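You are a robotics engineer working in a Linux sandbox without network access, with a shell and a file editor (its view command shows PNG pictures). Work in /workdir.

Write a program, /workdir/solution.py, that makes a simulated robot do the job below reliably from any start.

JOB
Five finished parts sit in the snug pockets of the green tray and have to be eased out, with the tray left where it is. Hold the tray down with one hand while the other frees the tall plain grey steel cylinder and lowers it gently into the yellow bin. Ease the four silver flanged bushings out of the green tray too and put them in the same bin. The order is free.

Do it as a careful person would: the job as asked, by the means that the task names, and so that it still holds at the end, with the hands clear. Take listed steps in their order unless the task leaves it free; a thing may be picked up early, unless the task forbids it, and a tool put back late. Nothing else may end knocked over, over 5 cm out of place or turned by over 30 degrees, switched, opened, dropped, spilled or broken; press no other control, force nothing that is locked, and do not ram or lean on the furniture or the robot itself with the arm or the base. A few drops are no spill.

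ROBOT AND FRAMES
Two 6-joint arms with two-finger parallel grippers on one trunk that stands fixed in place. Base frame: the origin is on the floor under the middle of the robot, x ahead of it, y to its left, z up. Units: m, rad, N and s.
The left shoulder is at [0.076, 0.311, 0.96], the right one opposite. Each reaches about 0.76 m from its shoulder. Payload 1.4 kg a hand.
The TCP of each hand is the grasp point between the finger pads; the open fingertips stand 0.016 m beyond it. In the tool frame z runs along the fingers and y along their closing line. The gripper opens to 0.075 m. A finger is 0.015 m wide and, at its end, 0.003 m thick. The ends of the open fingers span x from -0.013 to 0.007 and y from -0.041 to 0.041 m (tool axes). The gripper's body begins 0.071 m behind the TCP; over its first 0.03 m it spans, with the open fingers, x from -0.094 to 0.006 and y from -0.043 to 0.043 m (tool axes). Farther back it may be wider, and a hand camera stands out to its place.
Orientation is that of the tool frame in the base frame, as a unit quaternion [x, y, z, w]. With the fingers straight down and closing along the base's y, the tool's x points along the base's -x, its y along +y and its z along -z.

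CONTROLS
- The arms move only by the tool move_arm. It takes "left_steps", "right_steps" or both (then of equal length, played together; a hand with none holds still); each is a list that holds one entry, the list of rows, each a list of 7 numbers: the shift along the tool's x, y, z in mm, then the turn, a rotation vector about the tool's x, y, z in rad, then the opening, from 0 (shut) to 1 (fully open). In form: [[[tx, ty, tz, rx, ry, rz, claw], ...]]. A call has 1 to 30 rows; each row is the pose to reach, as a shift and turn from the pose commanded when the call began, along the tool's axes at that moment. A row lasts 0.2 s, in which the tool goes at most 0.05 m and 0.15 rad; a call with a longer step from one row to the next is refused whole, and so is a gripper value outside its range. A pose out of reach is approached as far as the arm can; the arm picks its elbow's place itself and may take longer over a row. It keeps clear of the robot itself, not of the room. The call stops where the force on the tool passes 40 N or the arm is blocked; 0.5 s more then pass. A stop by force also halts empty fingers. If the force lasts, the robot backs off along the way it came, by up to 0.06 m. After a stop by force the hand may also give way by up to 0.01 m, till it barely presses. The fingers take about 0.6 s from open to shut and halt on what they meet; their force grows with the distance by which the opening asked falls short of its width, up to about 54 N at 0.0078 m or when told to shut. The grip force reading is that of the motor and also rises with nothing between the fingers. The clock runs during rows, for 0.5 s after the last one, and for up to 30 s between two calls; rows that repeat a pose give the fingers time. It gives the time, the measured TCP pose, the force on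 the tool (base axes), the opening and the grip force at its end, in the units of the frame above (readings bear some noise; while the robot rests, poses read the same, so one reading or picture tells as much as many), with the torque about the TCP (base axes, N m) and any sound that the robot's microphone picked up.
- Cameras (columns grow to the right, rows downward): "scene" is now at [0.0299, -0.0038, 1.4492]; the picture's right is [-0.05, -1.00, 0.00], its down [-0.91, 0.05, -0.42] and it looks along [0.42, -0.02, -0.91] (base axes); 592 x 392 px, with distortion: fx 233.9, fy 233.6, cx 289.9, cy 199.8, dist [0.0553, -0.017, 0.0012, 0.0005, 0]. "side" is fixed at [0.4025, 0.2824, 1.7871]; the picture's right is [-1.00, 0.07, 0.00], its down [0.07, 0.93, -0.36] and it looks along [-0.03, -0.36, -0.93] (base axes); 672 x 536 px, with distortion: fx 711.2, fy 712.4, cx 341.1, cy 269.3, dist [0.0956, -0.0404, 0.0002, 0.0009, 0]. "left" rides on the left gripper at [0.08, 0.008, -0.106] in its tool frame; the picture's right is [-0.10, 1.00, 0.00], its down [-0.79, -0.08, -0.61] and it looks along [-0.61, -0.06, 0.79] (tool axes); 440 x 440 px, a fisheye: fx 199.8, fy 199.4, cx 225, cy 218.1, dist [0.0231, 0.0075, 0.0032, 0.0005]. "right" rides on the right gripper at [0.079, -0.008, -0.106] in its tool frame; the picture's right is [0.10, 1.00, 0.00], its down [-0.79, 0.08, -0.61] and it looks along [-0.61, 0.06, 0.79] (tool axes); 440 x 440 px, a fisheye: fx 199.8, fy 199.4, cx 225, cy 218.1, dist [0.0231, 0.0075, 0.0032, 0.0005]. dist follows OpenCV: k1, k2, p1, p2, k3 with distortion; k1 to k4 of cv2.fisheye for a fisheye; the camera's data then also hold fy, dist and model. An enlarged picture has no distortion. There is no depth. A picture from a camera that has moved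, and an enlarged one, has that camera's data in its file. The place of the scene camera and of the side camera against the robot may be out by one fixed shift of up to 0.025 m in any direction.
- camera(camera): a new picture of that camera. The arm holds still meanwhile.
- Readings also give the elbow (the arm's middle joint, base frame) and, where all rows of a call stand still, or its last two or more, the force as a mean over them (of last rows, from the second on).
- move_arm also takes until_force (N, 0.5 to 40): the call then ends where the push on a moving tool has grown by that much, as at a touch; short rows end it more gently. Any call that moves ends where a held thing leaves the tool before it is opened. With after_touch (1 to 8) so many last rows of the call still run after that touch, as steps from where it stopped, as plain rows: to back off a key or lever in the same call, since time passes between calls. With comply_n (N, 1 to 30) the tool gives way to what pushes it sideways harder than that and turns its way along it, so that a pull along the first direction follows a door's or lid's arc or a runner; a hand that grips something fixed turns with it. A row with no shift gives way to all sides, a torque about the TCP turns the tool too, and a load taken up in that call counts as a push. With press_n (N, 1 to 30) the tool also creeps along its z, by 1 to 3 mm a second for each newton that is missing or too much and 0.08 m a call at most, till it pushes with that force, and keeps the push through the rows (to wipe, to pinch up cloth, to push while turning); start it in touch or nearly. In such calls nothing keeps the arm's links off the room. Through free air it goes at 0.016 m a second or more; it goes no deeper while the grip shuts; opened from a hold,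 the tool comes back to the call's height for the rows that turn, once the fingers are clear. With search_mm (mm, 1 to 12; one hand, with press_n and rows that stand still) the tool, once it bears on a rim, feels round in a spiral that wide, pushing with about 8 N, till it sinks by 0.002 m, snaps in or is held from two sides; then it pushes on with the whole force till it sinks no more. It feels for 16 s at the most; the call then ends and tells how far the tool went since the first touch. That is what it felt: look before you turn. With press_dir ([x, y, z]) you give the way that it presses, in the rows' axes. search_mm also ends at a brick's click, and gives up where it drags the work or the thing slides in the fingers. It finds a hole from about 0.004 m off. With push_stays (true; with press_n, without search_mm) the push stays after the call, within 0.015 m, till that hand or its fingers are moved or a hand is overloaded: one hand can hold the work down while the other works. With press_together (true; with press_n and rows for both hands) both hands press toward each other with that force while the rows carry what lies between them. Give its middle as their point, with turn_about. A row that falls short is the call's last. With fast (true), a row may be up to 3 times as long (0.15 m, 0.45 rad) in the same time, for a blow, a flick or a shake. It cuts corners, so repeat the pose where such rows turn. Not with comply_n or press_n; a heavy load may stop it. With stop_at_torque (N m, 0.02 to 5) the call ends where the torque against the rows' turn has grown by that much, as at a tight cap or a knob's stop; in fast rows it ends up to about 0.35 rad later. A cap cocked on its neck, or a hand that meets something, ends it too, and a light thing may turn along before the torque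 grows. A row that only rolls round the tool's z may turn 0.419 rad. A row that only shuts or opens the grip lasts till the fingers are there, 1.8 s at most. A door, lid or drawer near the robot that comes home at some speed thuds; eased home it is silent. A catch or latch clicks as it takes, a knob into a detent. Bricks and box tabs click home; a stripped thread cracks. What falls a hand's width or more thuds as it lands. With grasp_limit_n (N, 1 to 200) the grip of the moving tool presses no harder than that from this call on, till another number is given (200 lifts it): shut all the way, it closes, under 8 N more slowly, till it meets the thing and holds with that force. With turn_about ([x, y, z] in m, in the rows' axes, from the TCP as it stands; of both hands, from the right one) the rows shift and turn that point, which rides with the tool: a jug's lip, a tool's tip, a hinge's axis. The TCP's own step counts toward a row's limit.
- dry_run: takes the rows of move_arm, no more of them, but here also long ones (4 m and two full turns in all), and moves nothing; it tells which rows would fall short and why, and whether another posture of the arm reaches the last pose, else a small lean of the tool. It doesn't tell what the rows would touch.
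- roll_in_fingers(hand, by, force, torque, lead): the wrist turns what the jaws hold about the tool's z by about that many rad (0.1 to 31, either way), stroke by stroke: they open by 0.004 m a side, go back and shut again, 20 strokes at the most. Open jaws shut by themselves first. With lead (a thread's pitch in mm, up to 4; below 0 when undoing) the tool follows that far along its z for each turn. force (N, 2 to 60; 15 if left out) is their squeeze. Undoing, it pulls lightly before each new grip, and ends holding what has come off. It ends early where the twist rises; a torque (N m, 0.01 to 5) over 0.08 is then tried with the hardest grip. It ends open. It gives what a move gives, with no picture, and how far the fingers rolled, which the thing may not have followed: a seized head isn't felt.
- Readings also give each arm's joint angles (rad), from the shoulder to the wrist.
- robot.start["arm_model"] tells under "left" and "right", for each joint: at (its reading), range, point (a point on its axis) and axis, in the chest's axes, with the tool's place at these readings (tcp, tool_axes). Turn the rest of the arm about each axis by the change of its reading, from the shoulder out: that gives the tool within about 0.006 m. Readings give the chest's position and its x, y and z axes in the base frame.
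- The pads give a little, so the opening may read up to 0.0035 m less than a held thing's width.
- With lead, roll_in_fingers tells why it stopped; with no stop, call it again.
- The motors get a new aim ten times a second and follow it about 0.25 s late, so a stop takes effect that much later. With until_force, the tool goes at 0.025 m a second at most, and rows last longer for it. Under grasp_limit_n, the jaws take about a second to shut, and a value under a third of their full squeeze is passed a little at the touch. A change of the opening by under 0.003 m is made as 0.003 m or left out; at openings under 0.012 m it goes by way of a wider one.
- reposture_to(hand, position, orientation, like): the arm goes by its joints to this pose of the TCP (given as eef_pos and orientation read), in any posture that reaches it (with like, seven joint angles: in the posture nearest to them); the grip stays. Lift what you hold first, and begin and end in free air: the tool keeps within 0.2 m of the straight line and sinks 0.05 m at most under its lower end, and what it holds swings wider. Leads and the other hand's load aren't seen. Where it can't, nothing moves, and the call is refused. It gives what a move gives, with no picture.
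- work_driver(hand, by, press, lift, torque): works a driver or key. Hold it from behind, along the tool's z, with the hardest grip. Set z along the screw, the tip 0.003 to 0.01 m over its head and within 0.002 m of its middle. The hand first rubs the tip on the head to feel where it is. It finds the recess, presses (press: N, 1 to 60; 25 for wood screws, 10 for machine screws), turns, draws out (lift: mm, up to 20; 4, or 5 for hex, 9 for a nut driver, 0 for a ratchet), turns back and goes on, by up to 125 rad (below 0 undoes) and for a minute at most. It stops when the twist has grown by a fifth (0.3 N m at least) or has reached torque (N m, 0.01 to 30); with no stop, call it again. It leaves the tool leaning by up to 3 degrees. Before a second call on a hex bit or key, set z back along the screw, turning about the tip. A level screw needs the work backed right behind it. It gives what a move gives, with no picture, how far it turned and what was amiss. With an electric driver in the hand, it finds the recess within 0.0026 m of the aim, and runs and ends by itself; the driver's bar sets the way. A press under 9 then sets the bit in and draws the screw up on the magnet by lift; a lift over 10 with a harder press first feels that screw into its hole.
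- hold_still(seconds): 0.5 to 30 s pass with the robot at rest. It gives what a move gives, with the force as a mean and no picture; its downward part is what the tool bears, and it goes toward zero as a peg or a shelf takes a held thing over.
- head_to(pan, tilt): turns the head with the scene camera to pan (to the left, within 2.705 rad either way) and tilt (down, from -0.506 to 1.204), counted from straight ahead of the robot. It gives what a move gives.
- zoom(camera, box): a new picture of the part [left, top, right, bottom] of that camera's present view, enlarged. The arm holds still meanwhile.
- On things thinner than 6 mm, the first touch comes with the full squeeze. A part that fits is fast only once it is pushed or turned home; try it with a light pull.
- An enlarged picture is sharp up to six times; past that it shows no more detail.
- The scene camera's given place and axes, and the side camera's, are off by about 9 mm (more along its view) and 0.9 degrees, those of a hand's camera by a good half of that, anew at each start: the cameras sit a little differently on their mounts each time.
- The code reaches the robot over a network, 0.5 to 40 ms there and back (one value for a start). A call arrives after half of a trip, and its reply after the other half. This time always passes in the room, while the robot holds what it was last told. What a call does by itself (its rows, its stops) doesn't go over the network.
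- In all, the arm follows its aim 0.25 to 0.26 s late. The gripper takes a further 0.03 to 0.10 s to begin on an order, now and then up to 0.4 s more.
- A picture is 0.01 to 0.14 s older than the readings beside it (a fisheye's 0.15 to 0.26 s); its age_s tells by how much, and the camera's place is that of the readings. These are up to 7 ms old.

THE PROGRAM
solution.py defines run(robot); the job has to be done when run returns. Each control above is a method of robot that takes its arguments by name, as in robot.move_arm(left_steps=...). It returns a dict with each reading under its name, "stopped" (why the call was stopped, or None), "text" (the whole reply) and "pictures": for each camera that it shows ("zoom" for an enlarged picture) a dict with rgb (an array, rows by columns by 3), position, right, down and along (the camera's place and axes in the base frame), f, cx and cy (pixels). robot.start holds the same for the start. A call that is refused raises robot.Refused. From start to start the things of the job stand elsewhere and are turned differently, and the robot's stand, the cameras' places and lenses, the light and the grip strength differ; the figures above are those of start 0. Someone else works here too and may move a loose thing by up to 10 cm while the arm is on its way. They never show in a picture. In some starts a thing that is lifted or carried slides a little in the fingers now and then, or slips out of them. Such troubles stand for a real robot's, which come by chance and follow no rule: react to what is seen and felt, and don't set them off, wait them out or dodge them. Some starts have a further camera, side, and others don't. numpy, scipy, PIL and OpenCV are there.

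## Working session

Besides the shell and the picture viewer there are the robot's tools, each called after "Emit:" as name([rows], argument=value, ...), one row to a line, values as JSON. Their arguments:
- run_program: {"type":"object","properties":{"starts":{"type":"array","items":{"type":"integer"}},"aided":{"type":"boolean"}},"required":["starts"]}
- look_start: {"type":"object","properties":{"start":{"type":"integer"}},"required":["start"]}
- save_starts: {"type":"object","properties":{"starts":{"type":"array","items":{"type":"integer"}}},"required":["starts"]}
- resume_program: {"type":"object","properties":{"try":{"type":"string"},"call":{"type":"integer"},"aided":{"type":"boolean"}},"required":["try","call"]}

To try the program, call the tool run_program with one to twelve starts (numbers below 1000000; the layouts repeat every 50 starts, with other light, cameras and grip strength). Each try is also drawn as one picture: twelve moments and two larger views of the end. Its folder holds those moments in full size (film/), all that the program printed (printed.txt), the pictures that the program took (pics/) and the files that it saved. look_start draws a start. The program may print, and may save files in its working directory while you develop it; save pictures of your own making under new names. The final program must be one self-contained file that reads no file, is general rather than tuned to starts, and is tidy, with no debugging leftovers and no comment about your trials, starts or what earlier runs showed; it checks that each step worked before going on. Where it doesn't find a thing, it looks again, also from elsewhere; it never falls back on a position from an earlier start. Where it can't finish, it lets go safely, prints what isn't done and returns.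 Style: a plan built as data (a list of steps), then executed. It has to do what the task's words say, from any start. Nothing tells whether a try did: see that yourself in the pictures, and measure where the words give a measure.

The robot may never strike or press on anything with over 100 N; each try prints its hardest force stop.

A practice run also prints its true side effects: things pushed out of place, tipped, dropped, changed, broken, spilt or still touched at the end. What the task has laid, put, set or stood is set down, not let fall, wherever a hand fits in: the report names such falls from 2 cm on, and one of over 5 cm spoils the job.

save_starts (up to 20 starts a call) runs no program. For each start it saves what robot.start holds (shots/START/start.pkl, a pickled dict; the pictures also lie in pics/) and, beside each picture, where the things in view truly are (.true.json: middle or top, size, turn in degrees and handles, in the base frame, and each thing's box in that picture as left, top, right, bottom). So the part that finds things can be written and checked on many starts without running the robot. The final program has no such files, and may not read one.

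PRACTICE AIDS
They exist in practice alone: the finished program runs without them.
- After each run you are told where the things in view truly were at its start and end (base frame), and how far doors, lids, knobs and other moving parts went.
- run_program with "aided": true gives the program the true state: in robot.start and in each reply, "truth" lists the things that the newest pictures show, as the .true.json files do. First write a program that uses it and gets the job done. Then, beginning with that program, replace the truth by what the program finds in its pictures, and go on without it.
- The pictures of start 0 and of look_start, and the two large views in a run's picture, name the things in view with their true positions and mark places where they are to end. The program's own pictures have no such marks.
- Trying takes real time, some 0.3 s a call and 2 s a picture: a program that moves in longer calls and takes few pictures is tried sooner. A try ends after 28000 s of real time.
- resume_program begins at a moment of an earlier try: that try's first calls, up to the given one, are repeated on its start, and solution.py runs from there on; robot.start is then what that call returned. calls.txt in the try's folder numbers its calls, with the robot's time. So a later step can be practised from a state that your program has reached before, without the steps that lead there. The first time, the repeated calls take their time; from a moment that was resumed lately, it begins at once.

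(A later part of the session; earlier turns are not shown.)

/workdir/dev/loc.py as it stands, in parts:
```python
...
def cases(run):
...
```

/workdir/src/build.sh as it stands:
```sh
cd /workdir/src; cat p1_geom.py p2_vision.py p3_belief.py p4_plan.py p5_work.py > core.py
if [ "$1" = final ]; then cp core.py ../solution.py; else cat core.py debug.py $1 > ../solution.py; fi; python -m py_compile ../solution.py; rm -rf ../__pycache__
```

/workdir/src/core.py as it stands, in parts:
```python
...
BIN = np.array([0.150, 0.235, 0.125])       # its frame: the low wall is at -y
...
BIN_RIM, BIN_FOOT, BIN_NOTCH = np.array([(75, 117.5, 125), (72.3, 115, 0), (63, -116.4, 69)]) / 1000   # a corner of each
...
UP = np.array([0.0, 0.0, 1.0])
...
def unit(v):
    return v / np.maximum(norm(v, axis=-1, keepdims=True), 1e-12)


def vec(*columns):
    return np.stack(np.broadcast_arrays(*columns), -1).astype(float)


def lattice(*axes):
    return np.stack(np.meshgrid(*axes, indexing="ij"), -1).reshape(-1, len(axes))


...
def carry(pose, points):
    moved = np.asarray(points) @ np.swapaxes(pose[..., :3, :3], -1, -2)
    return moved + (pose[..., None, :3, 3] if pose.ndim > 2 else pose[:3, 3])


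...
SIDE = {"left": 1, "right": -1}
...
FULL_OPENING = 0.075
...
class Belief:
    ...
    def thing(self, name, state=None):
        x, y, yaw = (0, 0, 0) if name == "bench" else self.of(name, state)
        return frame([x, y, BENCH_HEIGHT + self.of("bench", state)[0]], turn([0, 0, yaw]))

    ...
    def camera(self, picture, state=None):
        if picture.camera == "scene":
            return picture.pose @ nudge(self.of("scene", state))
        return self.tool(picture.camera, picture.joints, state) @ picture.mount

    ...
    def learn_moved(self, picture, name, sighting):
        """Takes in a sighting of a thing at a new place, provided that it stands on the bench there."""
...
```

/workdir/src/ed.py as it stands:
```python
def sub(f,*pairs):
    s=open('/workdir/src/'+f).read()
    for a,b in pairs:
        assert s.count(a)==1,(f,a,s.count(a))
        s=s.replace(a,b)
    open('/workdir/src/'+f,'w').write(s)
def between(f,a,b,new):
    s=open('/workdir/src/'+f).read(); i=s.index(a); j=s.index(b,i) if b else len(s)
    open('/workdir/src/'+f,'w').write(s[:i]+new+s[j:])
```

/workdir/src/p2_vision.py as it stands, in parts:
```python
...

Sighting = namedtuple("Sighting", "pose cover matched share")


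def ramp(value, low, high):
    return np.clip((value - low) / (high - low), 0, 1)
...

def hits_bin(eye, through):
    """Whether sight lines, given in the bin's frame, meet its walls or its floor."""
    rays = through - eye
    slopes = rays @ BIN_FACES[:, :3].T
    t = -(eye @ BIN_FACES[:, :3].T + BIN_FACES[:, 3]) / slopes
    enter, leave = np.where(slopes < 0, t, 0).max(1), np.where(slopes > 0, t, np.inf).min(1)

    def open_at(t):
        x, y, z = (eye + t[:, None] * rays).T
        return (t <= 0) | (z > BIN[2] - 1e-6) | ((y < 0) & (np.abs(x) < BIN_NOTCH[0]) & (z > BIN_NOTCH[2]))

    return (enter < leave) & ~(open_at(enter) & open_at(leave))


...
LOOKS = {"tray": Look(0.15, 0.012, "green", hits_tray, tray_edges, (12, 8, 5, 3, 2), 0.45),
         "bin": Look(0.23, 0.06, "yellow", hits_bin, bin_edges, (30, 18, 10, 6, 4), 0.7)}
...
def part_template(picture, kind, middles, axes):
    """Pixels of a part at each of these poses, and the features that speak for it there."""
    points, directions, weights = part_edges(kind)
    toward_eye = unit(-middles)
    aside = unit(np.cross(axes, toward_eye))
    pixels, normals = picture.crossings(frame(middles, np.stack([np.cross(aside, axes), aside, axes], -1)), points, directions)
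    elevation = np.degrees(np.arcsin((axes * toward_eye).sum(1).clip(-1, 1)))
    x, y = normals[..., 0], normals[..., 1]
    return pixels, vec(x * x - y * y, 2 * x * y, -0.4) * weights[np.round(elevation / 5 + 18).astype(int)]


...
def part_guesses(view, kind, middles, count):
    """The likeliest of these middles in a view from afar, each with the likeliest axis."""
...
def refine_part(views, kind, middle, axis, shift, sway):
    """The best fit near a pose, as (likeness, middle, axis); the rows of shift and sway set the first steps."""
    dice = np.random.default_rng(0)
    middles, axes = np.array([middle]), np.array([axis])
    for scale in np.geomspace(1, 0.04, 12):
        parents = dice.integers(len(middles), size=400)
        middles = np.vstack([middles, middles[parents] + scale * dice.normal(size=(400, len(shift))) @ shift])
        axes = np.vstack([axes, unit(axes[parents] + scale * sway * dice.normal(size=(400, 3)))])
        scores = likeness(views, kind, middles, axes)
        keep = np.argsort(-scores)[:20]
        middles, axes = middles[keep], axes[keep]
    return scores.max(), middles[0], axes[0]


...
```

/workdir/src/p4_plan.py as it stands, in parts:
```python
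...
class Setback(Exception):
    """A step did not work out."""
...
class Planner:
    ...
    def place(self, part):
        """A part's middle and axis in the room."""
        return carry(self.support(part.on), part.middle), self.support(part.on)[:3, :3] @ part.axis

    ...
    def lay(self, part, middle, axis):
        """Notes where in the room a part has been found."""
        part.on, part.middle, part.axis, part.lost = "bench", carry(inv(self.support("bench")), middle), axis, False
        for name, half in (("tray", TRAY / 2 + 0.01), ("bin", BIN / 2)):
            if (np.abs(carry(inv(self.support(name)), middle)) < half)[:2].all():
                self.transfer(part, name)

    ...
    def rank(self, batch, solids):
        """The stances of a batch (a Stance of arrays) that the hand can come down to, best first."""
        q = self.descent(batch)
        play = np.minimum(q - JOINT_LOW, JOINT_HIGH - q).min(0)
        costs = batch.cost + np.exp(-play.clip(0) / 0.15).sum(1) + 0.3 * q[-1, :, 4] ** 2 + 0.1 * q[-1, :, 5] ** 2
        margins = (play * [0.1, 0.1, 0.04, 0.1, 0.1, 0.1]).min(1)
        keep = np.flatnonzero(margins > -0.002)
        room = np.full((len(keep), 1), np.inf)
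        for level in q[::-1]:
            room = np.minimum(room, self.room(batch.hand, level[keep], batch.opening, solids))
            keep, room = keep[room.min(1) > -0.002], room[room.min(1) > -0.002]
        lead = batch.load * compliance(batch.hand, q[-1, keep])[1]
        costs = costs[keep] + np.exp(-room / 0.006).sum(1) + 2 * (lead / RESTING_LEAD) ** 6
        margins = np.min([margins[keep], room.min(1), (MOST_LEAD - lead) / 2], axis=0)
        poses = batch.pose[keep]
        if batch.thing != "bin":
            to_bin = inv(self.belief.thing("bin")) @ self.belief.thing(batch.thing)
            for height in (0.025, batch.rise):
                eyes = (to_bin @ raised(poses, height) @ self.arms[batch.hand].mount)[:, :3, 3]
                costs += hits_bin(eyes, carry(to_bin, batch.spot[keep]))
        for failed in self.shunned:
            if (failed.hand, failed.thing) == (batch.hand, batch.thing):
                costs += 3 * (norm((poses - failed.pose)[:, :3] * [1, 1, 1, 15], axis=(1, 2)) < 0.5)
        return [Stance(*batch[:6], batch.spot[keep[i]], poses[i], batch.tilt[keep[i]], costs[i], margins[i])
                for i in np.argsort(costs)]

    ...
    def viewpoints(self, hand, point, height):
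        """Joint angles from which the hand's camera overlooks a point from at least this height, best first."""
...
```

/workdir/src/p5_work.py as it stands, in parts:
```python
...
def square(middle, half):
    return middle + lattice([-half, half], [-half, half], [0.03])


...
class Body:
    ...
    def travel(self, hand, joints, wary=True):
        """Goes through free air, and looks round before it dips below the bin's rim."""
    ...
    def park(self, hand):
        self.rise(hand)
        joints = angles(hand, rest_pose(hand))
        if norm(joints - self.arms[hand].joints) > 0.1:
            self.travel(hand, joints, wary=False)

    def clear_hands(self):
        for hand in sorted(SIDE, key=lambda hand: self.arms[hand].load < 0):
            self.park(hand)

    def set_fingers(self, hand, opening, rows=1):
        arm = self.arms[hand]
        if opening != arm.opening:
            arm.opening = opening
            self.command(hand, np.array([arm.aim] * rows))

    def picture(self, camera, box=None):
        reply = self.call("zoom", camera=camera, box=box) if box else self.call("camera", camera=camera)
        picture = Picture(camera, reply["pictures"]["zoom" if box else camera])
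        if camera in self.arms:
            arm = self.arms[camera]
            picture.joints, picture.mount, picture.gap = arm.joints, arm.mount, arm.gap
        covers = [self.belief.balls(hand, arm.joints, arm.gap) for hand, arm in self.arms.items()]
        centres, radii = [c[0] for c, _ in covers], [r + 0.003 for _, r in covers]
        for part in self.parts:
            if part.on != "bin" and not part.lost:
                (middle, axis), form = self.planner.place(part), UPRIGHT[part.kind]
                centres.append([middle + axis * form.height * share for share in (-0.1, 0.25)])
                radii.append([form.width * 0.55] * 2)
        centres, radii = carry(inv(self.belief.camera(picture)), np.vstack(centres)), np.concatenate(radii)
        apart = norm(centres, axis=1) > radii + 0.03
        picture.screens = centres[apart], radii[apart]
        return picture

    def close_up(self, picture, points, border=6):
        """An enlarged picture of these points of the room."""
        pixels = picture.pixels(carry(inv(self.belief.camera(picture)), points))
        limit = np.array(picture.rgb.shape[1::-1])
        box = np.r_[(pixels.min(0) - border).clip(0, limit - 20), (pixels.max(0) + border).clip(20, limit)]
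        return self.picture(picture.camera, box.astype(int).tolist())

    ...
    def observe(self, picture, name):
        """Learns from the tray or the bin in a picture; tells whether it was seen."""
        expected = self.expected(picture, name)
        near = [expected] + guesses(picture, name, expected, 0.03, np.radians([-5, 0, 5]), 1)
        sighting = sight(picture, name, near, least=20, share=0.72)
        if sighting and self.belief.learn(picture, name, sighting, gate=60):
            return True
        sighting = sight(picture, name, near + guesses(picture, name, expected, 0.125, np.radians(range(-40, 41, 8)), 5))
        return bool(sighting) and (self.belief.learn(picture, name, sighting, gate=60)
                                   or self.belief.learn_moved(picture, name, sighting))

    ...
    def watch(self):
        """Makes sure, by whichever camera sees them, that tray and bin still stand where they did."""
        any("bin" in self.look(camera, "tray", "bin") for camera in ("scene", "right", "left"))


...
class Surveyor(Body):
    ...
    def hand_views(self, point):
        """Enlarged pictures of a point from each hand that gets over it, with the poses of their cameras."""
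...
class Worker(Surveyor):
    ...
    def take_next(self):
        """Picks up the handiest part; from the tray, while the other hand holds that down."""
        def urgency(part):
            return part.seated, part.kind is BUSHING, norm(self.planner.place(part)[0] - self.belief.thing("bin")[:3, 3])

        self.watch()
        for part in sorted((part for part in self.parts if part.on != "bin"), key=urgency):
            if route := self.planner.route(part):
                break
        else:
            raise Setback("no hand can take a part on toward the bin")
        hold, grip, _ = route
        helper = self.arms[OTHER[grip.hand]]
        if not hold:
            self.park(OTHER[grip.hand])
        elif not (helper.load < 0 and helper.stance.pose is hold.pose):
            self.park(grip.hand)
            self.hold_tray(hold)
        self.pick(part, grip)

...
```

```bash
cd /workdir/src && sed -n 280,325p p5_work.py; cd ../dev; ls; cat common.py loc.py replay.py v.py lg.sh par.sh t3.py
```

```text
        cylinder, bushings = pocket_contents([(view, self.expected(view, "tray")) for view in self.tray_views])
        if len(bushings) != 4:
            self.astray = True
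            raise Setback(f"{len(bushings)} bushings are seen in the tray")
        for kind, pocket in [(CYLINDER, cylinder)] + [(BUSHING, pocket) for pocket in bushings]:
            self.parts.append(Part(kind, "tray", pocket + UP * UPRIGHT[kind].height / 2, UP))

    def hand_views(self, point):
        """Enlarged pictures of a point from each hand that gets over it, with the poses of their cameras."""
        for hand in SIDE:
            self.set_fingers(hand, FULL_OPENING)
            for joints in self.planner.viewpoints(hand, point, 0.12)[:1]:
                self.travel(hand, joints)
                picture = self.picture(hand)
                any(self.observe(picture, name) for name in LOOKS)
                view = self.close_up(picture, square(point - 0.03 * UP, 0.07))
                yield view, self.belief.camera(view)
                self.park(hand)

    def locate(self, part):
        """Searches for a part from where it last was outward: with the head, then closely with the hands."""
        self.clear_hands()
        self.watch()
        last = carry(self.belief.thing("bench"), self.planner.place(part)[0] * [1, 1, 0])
        others = [self.planner.place(other)[0] for other in self.parts if other is not part]
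        for tile in sorted(lattice(*[[-0.18, 0, 0.18]] * 2, [0]), key=norm):
            picture = self.close_up(self.overview, square(last + tile, 0.14))
            view = picture, self.belief.camera(picture)
            middles = last + tile + lattice(*[np.linspace(-0.1, 0.1, 101)] * 2, [0.025])
            middles = middles[cdist(middles, others).min(1) > 0.025]
            hunches = [refine_part([view], part.kind, *guess, 0.002 * np.eye(3), 0.2) for guess in part_guesses(view, part.kind, middles, 8)]
            score, middle, axis = max(hunches, key=lambda hunch: hunch[0])
            if score < 0.3:
                continue
            views = [view, *self.hand_views(middle)]
            depths = np.vstack([0.003 * np.eye(3), 0.01 * unit(middle - view[1][:3, 3])])
            score, middle, axis = max((refine_part(views, part.kind, m, a, depths, 0.25) for _, m, a in hunches if norm(m - middle) < 0.04),
                                      key=lambda fit: fit[0])
            if score > 0.3:
                return self.planner.lay(part, middle, axis)
        raise Setback(f"the {part.kind.name} is not to be seen")


# ------------------------------------------------------------------ the steps of the job

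class Worker(Surveyor):
ba.pkl
ba.py
ba2.py
base.py
common.py
exp011.py
fing.py
g.py
kin.py
lg.sh
lib1.py
loc.py
lst.py
o1.txt
o2.txt
par.sh
q.py
replay.py
t1.py
t2.py
t3.py
t4.py
t5.py
t5r.py
t6.py
t7.py
t8.py
t9.py
v.py
vis.py
import pickle, json, glob, os, numpy as np, cv2
from PIL import Image
def load(s):
    st=pickle.load(open(f'/workdir/shots/{s}/start.pkl','rb'))
    th={}
    for f in glob.glob(f'/workdir/shots/{s}/pics/*.true.json'):
        for t in json.load(open(f))['things']:
            th[(t['name'],tuple(t.get('centre',t.get('top',[]))))]=t
    return st,list(th.values())
def save(name,img):
    Image.fromarray(np.clip(img,0,255).astype(np.uint8)).save('/workdir/view/'+name+'.png')
def grid(imgs,cols):
    h=max(i.shape[0] for i in imgs);w=max(i.shape[1] for i in imgs)
    rows=(len(imgs)+cols-1)//cols
    out=np.zeros((rows*h,cols*w,3),np.uint8)
    for k,i in enumerate(imgs):
        if i.ndim==2: i=np.dstack([i]*3)
        r,c=divmod(k,cols); out[r*h:r*h+i.shape[0],c*w:c*w+i.shape[1]]=np.clip(i,0,255)
    return out
def label(img,t):
    img=np.ascontiguousarray(img).copy(); cv2.putText(img,str(t),(4,18),0,0.6,(255,0,255),2); return img
from scipy.spatial.transform import Rotation as Rot
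def camR(c): return np.array([c['right'],c['down'],c['along']]).T
def proj(c,P):
    X=(np.atleast_2d(P)-c['position'])@camR(c)
    x,y=X[:,0]/X[:,2],X[:,1]/X[:,2]
    if c.get('model')=='fisheye':
        r=np.hypot(X[:,0],X[:,1]);th=np.arctan2(r,X[:,2]);k=c['dist'];t2=th*th
        s=th*(1+t2*(k[0]+t2*(k[1]+t2*(k[2]+t2*k[3]))))/np.maximum(r,1e-9);x,y=X[:,0]*s,X[:,1]*s
    elif c.get('model')=='radial':
        k1,k2,p1,p2,k3=c['dist'];r2=x*x+y*y;g=1+r2*(k1+r2*(k2+r2*k3))
        x,y=x*g+2*p1*x*y+p2*(r2+2*x*x),y*g+p1*(r2+2*y*y)+2*p2*x*y
    return np.c_[c['f']*x+c['cx'],c.get('fy',c['f'])*y+c['cy']]
def pose(r,h): return np.array(r[h+'_eef_pos']),Rot.from_quat(r[h+'_orientation']).as_matrix()
def rz(a): return Rot.from_rotvec([0,0,a]).as_matrix()
def shots_of(run):
    st,log=pickle.load(open(f'/workdir/runs/{run}/log.pkl','rb'))
    last=dict(st);out=[]
    for n,t,k,r in log:
        last.update(r)
        if n in('zoom','camera'): out.append((k['camera'],n,list(r['pictures'].values())[0],dict(last)))
    return st,out
def thing(th,name):
    return [t for t in th if t['name']==name and (name!='pocket tray' or t['size'][1]>0.1)][0]
def poly(im,c,P,col,S=1,closed=False):
    P=np.array(P,float)
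    if closed: P=np.vstack([P,P[:1]])
    Q=np.vstack([np.linspace(a,b,10) for a,b in zip(P[:-1],P[1:])])
    cv2.polylines(im,[np.int32(((proj(c,Q)+0.5)*S-0.5)*16)],False,col,1,cv2.LINE_AA,4)
from v import *
def cases(run):
    d=f'/workdir/runs/{run}'; calls=pickle.load(open(d+'/log.pkl','rb'))[1]; out=[]
    for e in pickle.load(open(d+'/loc.pkl','rb')):
        views=[(pic_of(calls,n,s),c) for n,c,s in e['views']]; kind=CYLINDER if e['kind'][0]=='s' else BUSHING
        th={}
        for n in [e['views'][0][0]-1]+[v[0] for v in e['views']]:
            for t in calls[n-1][3].get('truth',[]): th[t['name'],tuple(t.get('centre',()))]=t
        th=list(th.values()); t=thing(th,'pocket tray'); T=frame([*t['centre'][:2],.715],rz(np.radians(t['yaw'])))
        if (inv(T)@e['tray'])[0,0]<0: T=T@frame(rotation=rz(np.pi))
        M=e['tray']@inv(T); others=[p[2] for p in e['parts'] if not p[4]]
        c=[(carry(M,t['centre']),t.get('tilt')) for t in th if t['name']==('steel blank' if kind is CYLINDER else 'flanged bushing')]
        m,tilt=max(c,key=lambda x:norm(others-x[0],axis=1).min())
        out.append(dict(e,run=run,n=e['views'][0][0],views=views,kind=kind,true=m,tilt=tilt))
    return out
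if __name__=='__main__':
    ims=[]
    for run in sys.argv[1:]:
        L=open(f'/workdir/runs/{run}/dbg.txt').read().split('\n')
        for c in cases(run):
            if len(c['views'])<2: continue
            f=next((l for l in L if 'FOUND' in l and int(l.split()[0])>c['n']),'')
            sc=[l.split()[3] for l in L if 'refine' in l and l.split()[0]==f.split()[0]]
            print(run,c['n'],'true',(c['true']*1000).round(),c['tilt'],'|',f[9:].split('tray [')[0] if 0 else f[9:-28],sc)
            ims+=[label(cv2.resize(p.data['rgb'],(250,250),interpolation=cv2.INTER_AREA),c['n']) for p,_ in (c['views']+c['views'][-1:])[:3]]
    save('a',grid(ims,6))
import pickle,sys,os,numpy as np,types
class End(BaseException): pass
def replay(run,stop):
    """re-runs the run's own program on its recorded replies; gives namespace and worker (state cached)"""
    d=f'/workdir/runs/{run}'; st,calls=pickle.load(open(d+'/log.pkl','rb'))
    m=types.ModuleType('sol'); sys.modules['sol']=m; G=m.__dict__
    exec(open(d+'/solution.py').read().split('# ---- DEBUG')[0],G)
    class R:
        start=st; n=0
        class Refused(Exception): pass
        def __getattr__(s,name):
            def f(**k):
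                if R.n>=stop: raise End
                c=calls[R.n]; R.n+=1; assert c[0]==name,(R.n,c[0],name); return c[3]
            return f
    w=G['Worker'](R()); way=G['Planner'].way
    def spy(s,h,g):
        G['LAST']=(h,g)
        if R.n>=stop: raise End
        return way(s,h,g)
    G['Planner'].way=spy
    try:
        for step in G['make_plan'](): G['carry_out'](w,step)
    except End: pass
    G['Planner'].way=way
    return G,w
# usage: v.py RUN filter-expression [cols] : overlays of observe() calls
from common import *
import sys,time
exec(open('../src/core.py').read())
np.set_printoptions(precision=1,suppress=True,linewidth=200)
def draw(pic,name,CT,S=1):
    im=cv2.resize(pic.data['rgb'],None,fx=S,fy=S,interpolation=cv2.INTER_CUBIC)
    e=LOOKS[name].edges(pic,CT,3)[0]; u=pic.pixels(carry(CT,e.points)); m=((u-e.targets)*e.normals).sum(1); v=pic.shows(carry(CT,e.points))
    for a,w,mm,vv in zip(u.clip(-999,9999),e.weights,m,v): cv2.circle(im,tuple(int(x) for x in ((a+.5)*S-.5)*16),18,(0,0,255) if not vv else (0,255,255) if w>.3 and abs(mm)<.9 else (255,0,0),-1,cv2.LINE_AA,4)
    return im
def runlog(run):
    d=glob.glob(f'/workdir/runs/{run}')[0]
    return pickle.load(open(d+'/log.pkl','rb'))[1],pickle.load(open(d+'/seen.pkl','rb'))
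def pic_of(calls,n,screens=None):
    c,_,k,r=calls[n-1]; p=Picture(k['camera'],list(r['pictures'].values())[0])
    if screens is not None: p.screens=screens
    return p
if __name__=='__main__':
    calls,seen=runlog(sys.argv[1]); ims=[]
    for e in seen:
        p=pic_of(calls,e['call'],e['screens'])
        if eval(sys.argv[2],dict(e,cam=p.camera)):
            try: im=draw(p,e['name'],e['after'])
            except Exception: im=p.data['rgb']
            ims.append(label(im,f"{e['call']} {p.camera} {e['ok']}"))
    save('a',grid(ims[:12],int(sys.argv[3]) if len(sys.argv)>3 else 4))
def draw_part(pic,cam,kind,m,a,im=None,col=(255,0,255)):
    im=pic.data['rgb'].copy() if im is None else im
    px,w=part_template(pic,kind,carry(inv(cam),np.array([m])),np.array([a])@cam[:3,:3])
    for u,ww in zip(px[0].clip(-999,9999),w[0]):
        if abs(ww[:2]).sum()>0: cv2.circle(im,tuple(int(x) for x in u*16),10,col,-1,cv2.LINE_AA,4)
    return im
grep "^ *[0-9]\+ \|^stopped\|Error" /workdir/runs/$1/dbg.txt | grep -v "${2:-learn\|NOT SEEN\|TRUTH}" | cut -c1-${3:-200}
export OMP_NUM_THREADS=1 OPENBLAS_NUM_THREADS=1; timeout 560 python $1 "range(0,50,2)" > o1.txt 2>&1 & timeout 560 python $1 "range(1,50,2)" > o2.txt 2>&1; wait; sort -n -s o1.txt o2.txt
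from common import *
import sys,time
exec(open('../src/core.py').read())
def world(s,shift=0):
    st,th=load(s); B=Belief(); t=thing(th,'pocket tray'); b=thing(th,'parts bin')
    B.put('tray',frame(t['centre'],rz(np.radians(t['yaw'])))); B.put('bin',frame(np.array(b['centre'])+shift,rz(np.radians(b['yaw']))))
    parts=[Part(k,'tray',np.array([i*PITCH/2,j*PITCH/2,FLOOR+UPRIGHT[k].height/2]),UP) for k,i,j in((CYLINDER,3,-1),(BUSHING,1,1),(BUSHING,-1,-1),(BUSHING,-1,1),(BUSHING,-3,1))]
    arms={h:Arm(joints=angles(h,frame([.22,.42*k,1.02],rz(.6*k)@DOWNWARD)),mount=frame([.08,.008*k,-.106])) for h,k in SIDE.items()}
    P=Planner(B,arms,parts); P.fence_off_background()
    P.bench_spots=carry(B.thing('tray'),lattice(np.arange(-.1,.3,.025),np.arange(-.05,.11,.025),[0]))*[1,1,0]
    return B,P,parts,arms
def simulate(B,P,parts,arms,rng):
    out=[]
    while True:
        todo=[p for p in parts if p.on!='bin' and not p.lost]
        if not todo: break
        p,route=next(((p,r) for p in todo for r in [P.route(p)] if r),(None,None))
        if p is None: out.append('FAIL'+str([(p.kind.name[0],p.on,[(len(P.grips(h,p,p.footing()[0],p.on,p.footing()[1][None])),len(P.bin_stances(h,p.kind,p.footing()[0])),len(P.holds(OTHER[h]))) for h in SIDE]) for p in todo])); break
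        txt=p.kind.name[0].replace('f','').replace('s','C:')
        for n in range(4):
            if not route: txt+='STUCK'; p.lost=True; break
            hold,grip,goal=route
            for a in arms.values(): a.load=0
            if hold:
                same=arms[hold.hand].stance is not None and arms[hold.hand].stance.pose is hold.pose
                arms[hold.hand].load=-5; arms[hold.hand].stance=hold; txt+='=' if same else 'h%d'%np.degrees(hold.tilt+.001)
            arms[grip.hand].stance=None
            lean=np.degrees(np.arccos(min(1,(goal.pose@inv(grip_pose(goal.form,0,goal.tilt)))[2,2])))
            txt+='%s%d'%(grip.hand[0].upper(),np.degrees(grip.tilt+.001))+('/%.0f(%.0f)'%(lean,goal.cost) if goal.thing=='bin' else '')
            p.on=goal.thing;p.middle=goal.spot+UP*goal.form.height/2+rng.normal(0,.002,3)*[1,1,0]; p.seated=False
            if p.on=='bin': break
            route=P.route(p)
        else: txt+='LOOP'; p.lost=True
        out.append(txt)
    return ' | '.join(out)
if __name__=='__main__':
  for s in eval(sys.argv[1]):
    try: W=world(s)
    except IndexError: print(s,'no truth'); continue
    t0=time.time(); print(s,simulate(*W,np.random.default_rng(s)),'%.0fs'%(time.time()-t0),flush=True)
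```

```bash
cd /workdir/runs; grep -l "has been moved\|not where it was" */dbg.txt | while read f; do echo $f; grep -B4 "has been moved\|not where it was" $f | cut -c1-170; done; df -h /workdir | tail -1; du -sh /workdir/runs
```

```text
014_start1/dbg.txt
 12    learn scene bin True 101 0.73 news [-0.8 11.   4.2] left [-11.3   4.5  -0.8] thing [  2.3 -12.8  -0.3]
 12 ROUTE steel cylinder tray | left tray [75.8 25.2  4. ] tilt 25 side -19 cost 2.4 | right tray [-75.8  25.2   4. ] tilt 10 side 0 cost 0.3 | right bin [-35.  -25.8   4
 14  travel left t 19.8 err [-2.1 -1.1 -0.8] gap 0.0
 15    learn left tray True 128 0.85 news [ -4.9 -20.7   7.6] left [ 0.1 -0.1 -0. ] thing [-15.   -0.2  -1.2]
 15 SETBACK the tray is not where it was
--
  File "solution.py", line 1087, in come_down
    if not self.look(hand, landmark):
           ~~~~~~~~~^^^^^^^^^^^^^^^^
  File "solution.py", line 1076, in look
    raise Setback(f"the {name} is not where it was")
<run_path>.Setback: the tray is not where it was
015_start1/dbg.txt
 50    TRUTH ('fla', (0.453, 0.104, 0.732), None, 0)
 50    TRUTH ('fla', (0.454, 0.155, 0.732), None, 0)
 50    learn right bin False 67 0.87 news [-92.   19.9   3.6] left [-92.   19.9   3.6] thing [0. 0. 0.]
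 50    learn right bin True 67 0.87 news [ 2.2 -4.6  3.6] left [ 0.2 -1.4  1.4] thing [-6.3 -0.9 -0.3]
 50 SETBACK the bin is not where it was
--
  File "solution.py", line 1087, in come_down
    if not self.look(hand, landmark):
           ~~~~~~~~~^^^^^^^^^^^^^^^^
  File "solution.py", line 1076, in look
    raise Setback(f"the {name} is not where it was")
<run_path>.Setback: the bin is not where it was
017_start0/dbg.txt
182    learn scene tray False 178 0.98 news [-3.1  6.9 -5. ] left [-3.1  6.9 -5. ] thing [0. 0. 0.]
182    learn scene tray False 178 0.98 news [-3.1  6.9 -5. ] left [-3.1  6.9 -5. ] thing [0. 0. 0.]
182    learn scene tray True 178 0.98 news [-3.1  5.8 -5. ] left [-3.9  4.6 -4.9] thing [0.8 0.1 0. ]
182    learn scene bin True 124 0.94 news [ 8.3 -3.1  5. ] left [ 8.2 -3.   5. ] thing [ 0.1  0.2 -0. ]
182 SETBACK the tray has been moved
017_start1/dbg.txt
141    learn scene tray False 166 0.99 news [-21.3   0.3  -1.1] left [-21.3   0.3  -1.1] thing [0. 0. 0.]
141    learn scene tray False 166 0.99 news [-21.3   0.3  -1.1] left [-21.3   0.3  -1.1] thing [0. 0. 0.]
141    learn scene tray True 166 0.99 news [-15.8  -1.9  -1.1] left [-18.9  -2.6  -1.2] thing [-0.   0.2 -0. ]
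141    learn scene bin True 58 0.79 news [-1.8  0.4  0.6] left [-1.9  0.3  0.6] thing [ 0.1  0.  -0. ]
141 SETBACK the tray has been moved
017_start2/dbg.txt
 40   slide left z 18.6 err [-2.7  0.5  0.5] defl [-3. 45. 10. 24. 22.  5.] F [-2.5, 0.3, 9.5] gap 0.0
 43    learn scene tray True 137 0.93 news [-9.  -1.7 -4.5] left [-9.3 -1.4 -4.5] thing [-0.  -0.1  0. ]
 43    learn scene bin False 67 0.91 news [23.1 73.1 -1.4] left [23.1 73.1 -1.4] thing [0. 0. 0.]
 43    learn scene bin True 67 0.91 news [-3.3 -2.9 -1.4] left [-4.9 -6.1 -1.4] thing [ 2.  -1.6  0. ]
 43 SETBACK the bin has been moved
018_start6/dbg.txt
 67    NOT SEEN left bin
 68    learn right bin False 70 0.90 news [50.1  0.1  3.9] left [50.1  0.1  3.9] thing [0. 0. 0.]
 68    learn right bin False 70 0.90 news [50.1  0.1  3.9] left [50.1  0.1  3.9] thing [0. 0. 0.]
 68    learn right bin True 70 0.90 news [ 1.2 -1.2  3.9] left [1.3 0.  3.1] thing [-4.8  3.  -0.1]
 68 SETBACK the bin has been moved
024_start23/dbg.txt
257    learn scene tray False 130 0.96 news [-2.   0.2 -4.3] left [-2.   0.2 -4.3] thing [0. 0. 0.]
257    learn scene tray False 130 0.96 news [-2.   0.2 -4.3] left [-2.   0.2 -4.3] thing [0. 0. 0.]
257    learn scene tray True 130 0.96 news [-2.6  4.2 -4.3] left [-2.6  3.3 -4.2] thing [0.7 0.3 0. ]
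257    learn scene bin True 135 0.96 news [ 1.1 -4.2 -5.5] left [ 1.  -4.2 -5.4] thing [ 0.  0. -0.]
257 SETBACK the tray has been moved
025_start0/dbg.txt
400   slide right z 65.2 err [-2.9 -0.  -1.7] defl [ -1.  -4. -13.  -7.   1.  -4.] F [-1.6, 0.1, -1.0] gap 0.0269
401    TRUTH ('fla', (0.469, -0.207, 0.76), None, 17)
401    learn right bin False 64 0.62 news [-143.2    6.1    0.1] left [-143.2    6.1    0.1] thing [0. 0. 0.]
401    learn right bin True 64 0.62 news [-0.2 -0.6  0.1] left [-0.4  0.2  0. ] thing [0.3 0.8 0. ]
401 SETBACK the bin has been moved
/dev/vda        252G  4.5G   77G   6% /
2.8G	/workdir/runs
```

```bash
cd /workdir/runs; cat 02[345]*/dbg.txt | grep "learn" | awk '{k=$3" "$4" "$5; n[k]++; s=$7; b=int(s*10); h[k" "b]++} END{for(k in h) print k, h[k]}' | sort; cat 02[345]*/dbg.txt | grep "NOT SEEN" | awk '{print $4,$5}' | sort | uniq -c
```

```text
left bin True 10 1
left bin True 8 6
left bin True 9 14
left tray True 10 2
left tray True 6 7
left tray True 7 8
left tray True 8 31
left tray True 9 42
right bin False 6 1
right bin True 10 3
right bin True 6 1
right bin True 7 1
right bin True 8 4
right bin True 9 26
right tray True 6 3
right tray True 7 8
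right tray True 8 31
right tray True 9 35
scene bin False 7 2
scene bin True 10 11
scene bin True 7 4
scene bin True 8 72
scene bin True 9 133
scene tray False 9 2
scene tray True 10 12
scene tray True 7 14
scene tray True 8 62
scene tray True 9 131
      1 left bin
      9 right bin
     12 right tray
      3 scene tray
```

```bash
cd /workdir/src && cat > /tmp/e.py <<'EOF'
from ed import *
sub('p2_vision.py',
('''    x, y = normals[..., 0], normals[..., 1]
    return pixels, vec(x * x - y * y, 2 * x * y, -0.4) * weights[np.round(elevation / 5 + 18).astype(int)]
''','''    weights = weights[np.round(elevation / 5 + 18).astype(int)]
    x, y = normals[..., 0], normals[..., 1]
    edges = vec(x * x - y * y, 2 * x * y, 0)
    grain = (edges * weights).sum(1, keepdims=True)   # what any set of parallel lines would match
    return pixels, ((edges - grain) / np.sqrt(1 - (grain ** 2).sum(2, keepdims=True)) - 0.4 * UP) * weights
'''))
sub('p5_work.py',
('''                                   or self.belief.learn_moved(picture, name, sighting))''',
 '''                                   or sighting.share > 0.75 and self.belief.learn_moved(picture, name, sighting))'''))
EOF
PYTHONPATH=. python /tmp/e.py && bash build.sh && cd ../dev && cat > loc2.py <<'EOF'
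from loc import *
for run in sys.argv[1:]:
    for c in cases(run):
        if len(c['views'])<2: continue
        view=c['views'][0]; kind=c['kind']; lost=[p for p in c['parts'] if p[4]][0]; others=[p[2] for p in c['parts'] if not p[4]]
        last=np.r_[lost[2][:2],c['tray'][2,3]]
        middles=last+lattice(*[np.linspace(-0.1,0.1,101)]*2,[0.025]); middles=middles[cdist(middles,others).min(1)>0.025]
        t0=time.time(); H=[refine_part([view],kind,*g,0.002*np.eye(3),0.2) for g in part_guesses(view,kind,middles,8)]
        print(run,c['n'],kind.name[0],' '.join('%.2f%s'%(s,'*' if norm((m-c['true'])[:2])<.015 else '') for s,m,a in H),'%.0fs'%(time.time()-t0))
EOF
python loc2.py 025_start0 025_start25
```

```text
025_start0 67 s 0.79* 0.66* 0.50* 0.54 0.46 0.41 0.38 0.48 3s
025_start0 147 f 0.75* 0.54* 0.25 0.49 0.48* 0.24 0.24 0.50* 5s
025_start0 228 f 0.71* 0.53* 0.50* 0.50* 0.51* 0.48* 0.28 0.22 5s
025_start0 304 f 0.64* 0.42* 0.42* 0.27 0.41* 0.47* 0.43* 0.19 5s
025_start0 351 f 0.63* 0.40* 0.26 0.37* 0.37* 0.26 0.45* 0.20 5s
025_start0 468 f 0.71* 0.50* 0.51* 0.51* 0.32* 0.48* 0.41 0.17 5s
025_start25 63 s 0.71* 0.56 0.50 0.44 0.54 0.44 0.43 0.41 3s
025_start25 157 f 0.60* 0.44* 0.25 0.45* 0.43* 0.22 0.19 0.23* 5s
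025_start25 250 f 0.74* 0.70* 0.72* 0.69* 0.68* 0.48 0.25 0.22 6s
025_start25 348 f 0.70* 0.50* 0.25 0.25* 0.46* 0.20 0.24 0.19 6s
025_start25 397 f 0.61* 0.40* 0.25 0.40* 0.40* 0.22 0.25 0.21 6s
025_start25 484 f 0.64* 0.50* 0.52* 0.25 0.24 0.50* 0.50* 0.21 6s
```

```bash
cd /workdir/src && cat > /tmp/e.py <<'EOF'
from ed import *
sub('p2_vision.py',
('''def hits_bin(eye, through):
    """Whether sight lines, given in the bin's frame, meet its walls or its floor."""
''','''def hits_bin(eye, through, beyond=True):
    """Whether sight lines, given in the bin's frame, meet its walls or its floor before, or also beyond, these points."""
'''),
('''        return (t <= 0) | (z > BIN[2] - 1e-6) | ((y < 0) & (np.abs(x) < BIN_NOTCH[0]) & (z > BIN_NOTCH[2]))
''','''        in_notch = (y < 0) & (np.abs(x) < BIN_NOTCH[0]) & (z > BIN_NOTCH[2])
        return (t <= 0) | (t > (np.inf if beyond else 0.97)) | (z > BIN[2] - 1e-6) | in_notch
'''))
sub('p4_plan.py',
('''                costs += hits_bin(eyes, carry(to_bin, batch.spot[keep]))''','''                costs += hits_bin(eyes, carry(to_bin, batch.spot[keep]), beyond=False)'''))
between('p5_work.py','    def hand_views(self, point):','''

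# ------------------------------------------------------------------ the steps of the job''','''    def hand_views(self, point):
        """Enlarged pictures of a point from each hand that gets over it, with the poses of their cameras."""
        views = []
        for hand in SIDE:
            self.set_fingers(hand, FULL_OPENING)
            for joints in self.planner.viewpoints(hand, point, 0.12)[:1]:
                self.travel(hand, joints)
                picture = self.picture(hand)
                any(self.observe(picture, name) for name in LOOKS)
                picture = self.close_up(picture, square(point - 0.03 * UP, 0.07))
                views.append((picture, self.belief.camera(picture)))
                self.park(hand)
        return views

    def search_views(self, last):
        """Views of ever more of the bench round a spot, each with the places in it where a part could lie."""
        def places(spot, half):
            return spot + lattice(*[np.arange(-half, half, 0.002)] * 2, [0.025])

        for tile in sorted(lattice(*[[-0.18, 0, 0.18]] * 2, [0]), key=norm):
            picture = self.close_up(self.overview, square(last + tile, 0.14))
            yield (picture, self.belief.camera(picture)), places(last + tile, 0.1)
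            if not tile.any():
                for spot in [last, *carry(self.belief.thing("bin"), vec(0, [-0.055, 0.055], 0))]:
                    yield from ((view, places(spot, 0.055)) for view in self.hand_views(spot + 0.025 * UP))

    def locate(self, part):
        """Searches for a part from where it last was, and checks each hunch with the hands' cameras."""
        self.clear_hands()
        self.watch()
        last = carry(self.belief.thing("bench"), self.planner.place(part)[0] * [1, 1, 0])
        others = [self.planner.place(other)[0] for other in self.parts if other is not part]
        for view, middles in self.search_views(last):
            middles = middles[cdist(middles, others).min(1) > 0.025]
            hunches = [refine_part([view], part.kind, *guess, 0.002 * np.eye(3), 0.2)
                       for guess in part_guesses(view, part.kind, middles, 8)]
            hunches = [hunch for hunch in hunches if norm(hunch.middle - others, axis=1).min() > 0.025]
            best = max(hunches, key=lambda hunch: hunch.score, default=None)
            if not best or best.score < LIKELY:
                continue
            to_bin = inv(self.belief.thing("bin"))
            views = [view] + [(picture, camera) for picture, camera in self.hand_views(best.middle)
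                              if not hits_bin((to_bin @ camera)[:3, 3], carry(to_bin, [best.middle]), beyond=False)]
            shifts = np.vstack([0.003 * np.eye(3), 0.01 * unit(best.middle - view[1][:3, 3])])
            best = max((refine_part(views, part.kind, hunch.middle, hunch.axis, shifts, 0.25)
                        for hunch in hunches if norm(hunch.middle - best.middle) < 0.04), key=lambda hunch: hunch.score)
            if best.score > LIKELY and 0.006 < best.middle[2] - last[2] < 0.08:
                self.planner.lay(part, best.middle, best.axis)
                return
        raise Setback(f"the {part.kind.name} is not to be seen")
''')
sub('p2_vision.py',
('''Sighting = namedtuple("Sighting", "pose cover matched share")
''','''Sighting = namedtuple("Sighting", "pose cover matched share")
Hunch = namedtuple("Hunch", "score middle axis")
LIKELY = 0.38   # the score from which a hunch is taken for a part
'''),
('''    """The best fit near a pose, as (likeness, middle, axis); the rows of shift and sway set the first steps."""''',
 '''    """The best fit near a pose; the rows of shift, and sway, set the first steps."""'''),
('''    return scores.max(), middles[0], axes[0]''','''    return Hunch(scores.max(), middles[0], axes[0])'''))
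sub('p5_work.py',
('''        else:
            raise Setback("no hand can take a part on toward the bin")
''','''        else:
            for part in self.parts:
                part.lost = not part.seated and part.on != "bin"
            raise Setback("no hand can take a part on toward the bin")
'''))
EOF
PYTHONPATH=. python /tmp/e.py && bash build.sh && cd ../dev && bash par.sh t3.py
```

```text
0 C:h25R10/0(3) | =R30/14(2) | h52R30/10(2) | =R40/14(3) | =R40/15(4) 35s
1 C:h25R0/0(1) | h35R20/10(1) | =R48/12(2) | =R40/14(2) | h52R30/10(2) 71s
2 C:h25R-9/0(1) | =R55/10(2) | h52R30/10(1) | =R30/10(1) | =R40/14(2) 51s
3 C:h15R20/0(2) | =R40/14(3) | h52R30/21(3) | =R40/21(3) | =R40/10(2) 36s
4 C:h25R40/0(3) | h15R55/25(3) | h35L40/18(7) | =L40/21(6) | =L40/8(7) 19s
5 C:h15R20/0(4) | =R40/14(2) | h52R30/10(2) | =R40/23(4) | =R48/7(2) 35s
6 C:h15R30/0(4) | =R48/22(6) | h52R40/22(5) | =R48/21(6) | =R55/32(6) 21s
7 C:h25R10/0(3) | =R30/14(2) | =R48/7(2) | =R48/21(2) | h52R40/14(2) 46s
8 C:h25R0/0(1) | =R55/10(3) | h52R30/10(2) | =R30/10(2) | =R40/10(1) 54s
9 C:h15R20/0(4) | =R40/14(2) | h52R30/14(2) | =R40/14(2) | =R48/7(3) 26s
10 C:h25R55/0(5) | h52L55/22(4) | =L20R40/10(2) | h52L40/15(5) | =L48/22(7) 25s
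11 C:h25R-9/0(1) | =R55/10(2) | h52R30/10(1) | =R30/10(2) | =R48/12(2) 46s
12 C:h58L-19/0(3) | =L20/10(1) | =L0/10(1) | =L10/10(1) | =L10/0(2) 29s
13 C:h25R55/0(3) | =R55/7(1) | h35L10R20/10(1) | h35L48/7(3) | =L48/21(5) 31s
14 C:h25R48/0(4) | h25R40/14(2) | =R48/13(3) | =R55/10(3) | h25L20R20/10(1) 41s
15 C:h25R-19/0(2) | h35R30/10(2) | =R48/7(2) | =R48/13(3) | h52R40/14(2) 39s
16 C:h25R40/0(13) | =R55/7(7) | h25R55/32(9) | h35L40/22(13) | =L48/12(14) 12s
17 C:h25R0/0(2) | =R55/10(2) | h52R30/14(1) | =R30/10(2) | =R40/18(2) 43s
18 C:h25R30/0(4) | =R48/21(6) | h25R48/27(5) | h45R55/27(4) | h25L48/12(4) 30s
19 C:h35R55/0(2) | =R40/10(2) | h52R40/10(3) | =R48/12(3) | =R55/10(3) 21s
20 C:h25R-9/0(3) | h35R30/20(2) | =R48/7(3) | =R48/13(2) | h52R40/14(2) 49s
21 C:h25R48/0(5) | =R40/10(1) | =R48/21(2) | h52L30/21(3) | =L30/14(2) 31s
22 C:h15R30/0(4) | =R48/22(5) | h35L30R20/10(1) | h45R55/12(3) | h25L30R20/10(2) 30s
23 C:h65L10/0(2) | =L20/14(2) | h25R55/0(3) | h52L20/10(2) | =L20/10(1) 25s
24 C:h25R0/0(1) | h35R20/10(1) | =R48/8(3) | =R48/21(3) | h52R30/10(2) 59s
25 C:h25R0/0(2) | h35R20/10(1) | h15L40/10(2) | =L30/23(4) | =L40/21(6) 48s
26 C:h35R-19/0(5) | =R40/14(2) | =R48/18(3) | =R55/10(3) | h52R55/12(2) 28s
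27 C:h25R40/0(2) | h25R55/0(4) | h25R55/18(3) | h35L30R20/10(1) | h35L20R30/10(1) 26s
28 C:h25R0/0(3) | =R48/12(2) | h52R30/10(1) | =R30/10(2) | =R40/13(3) 50s
```

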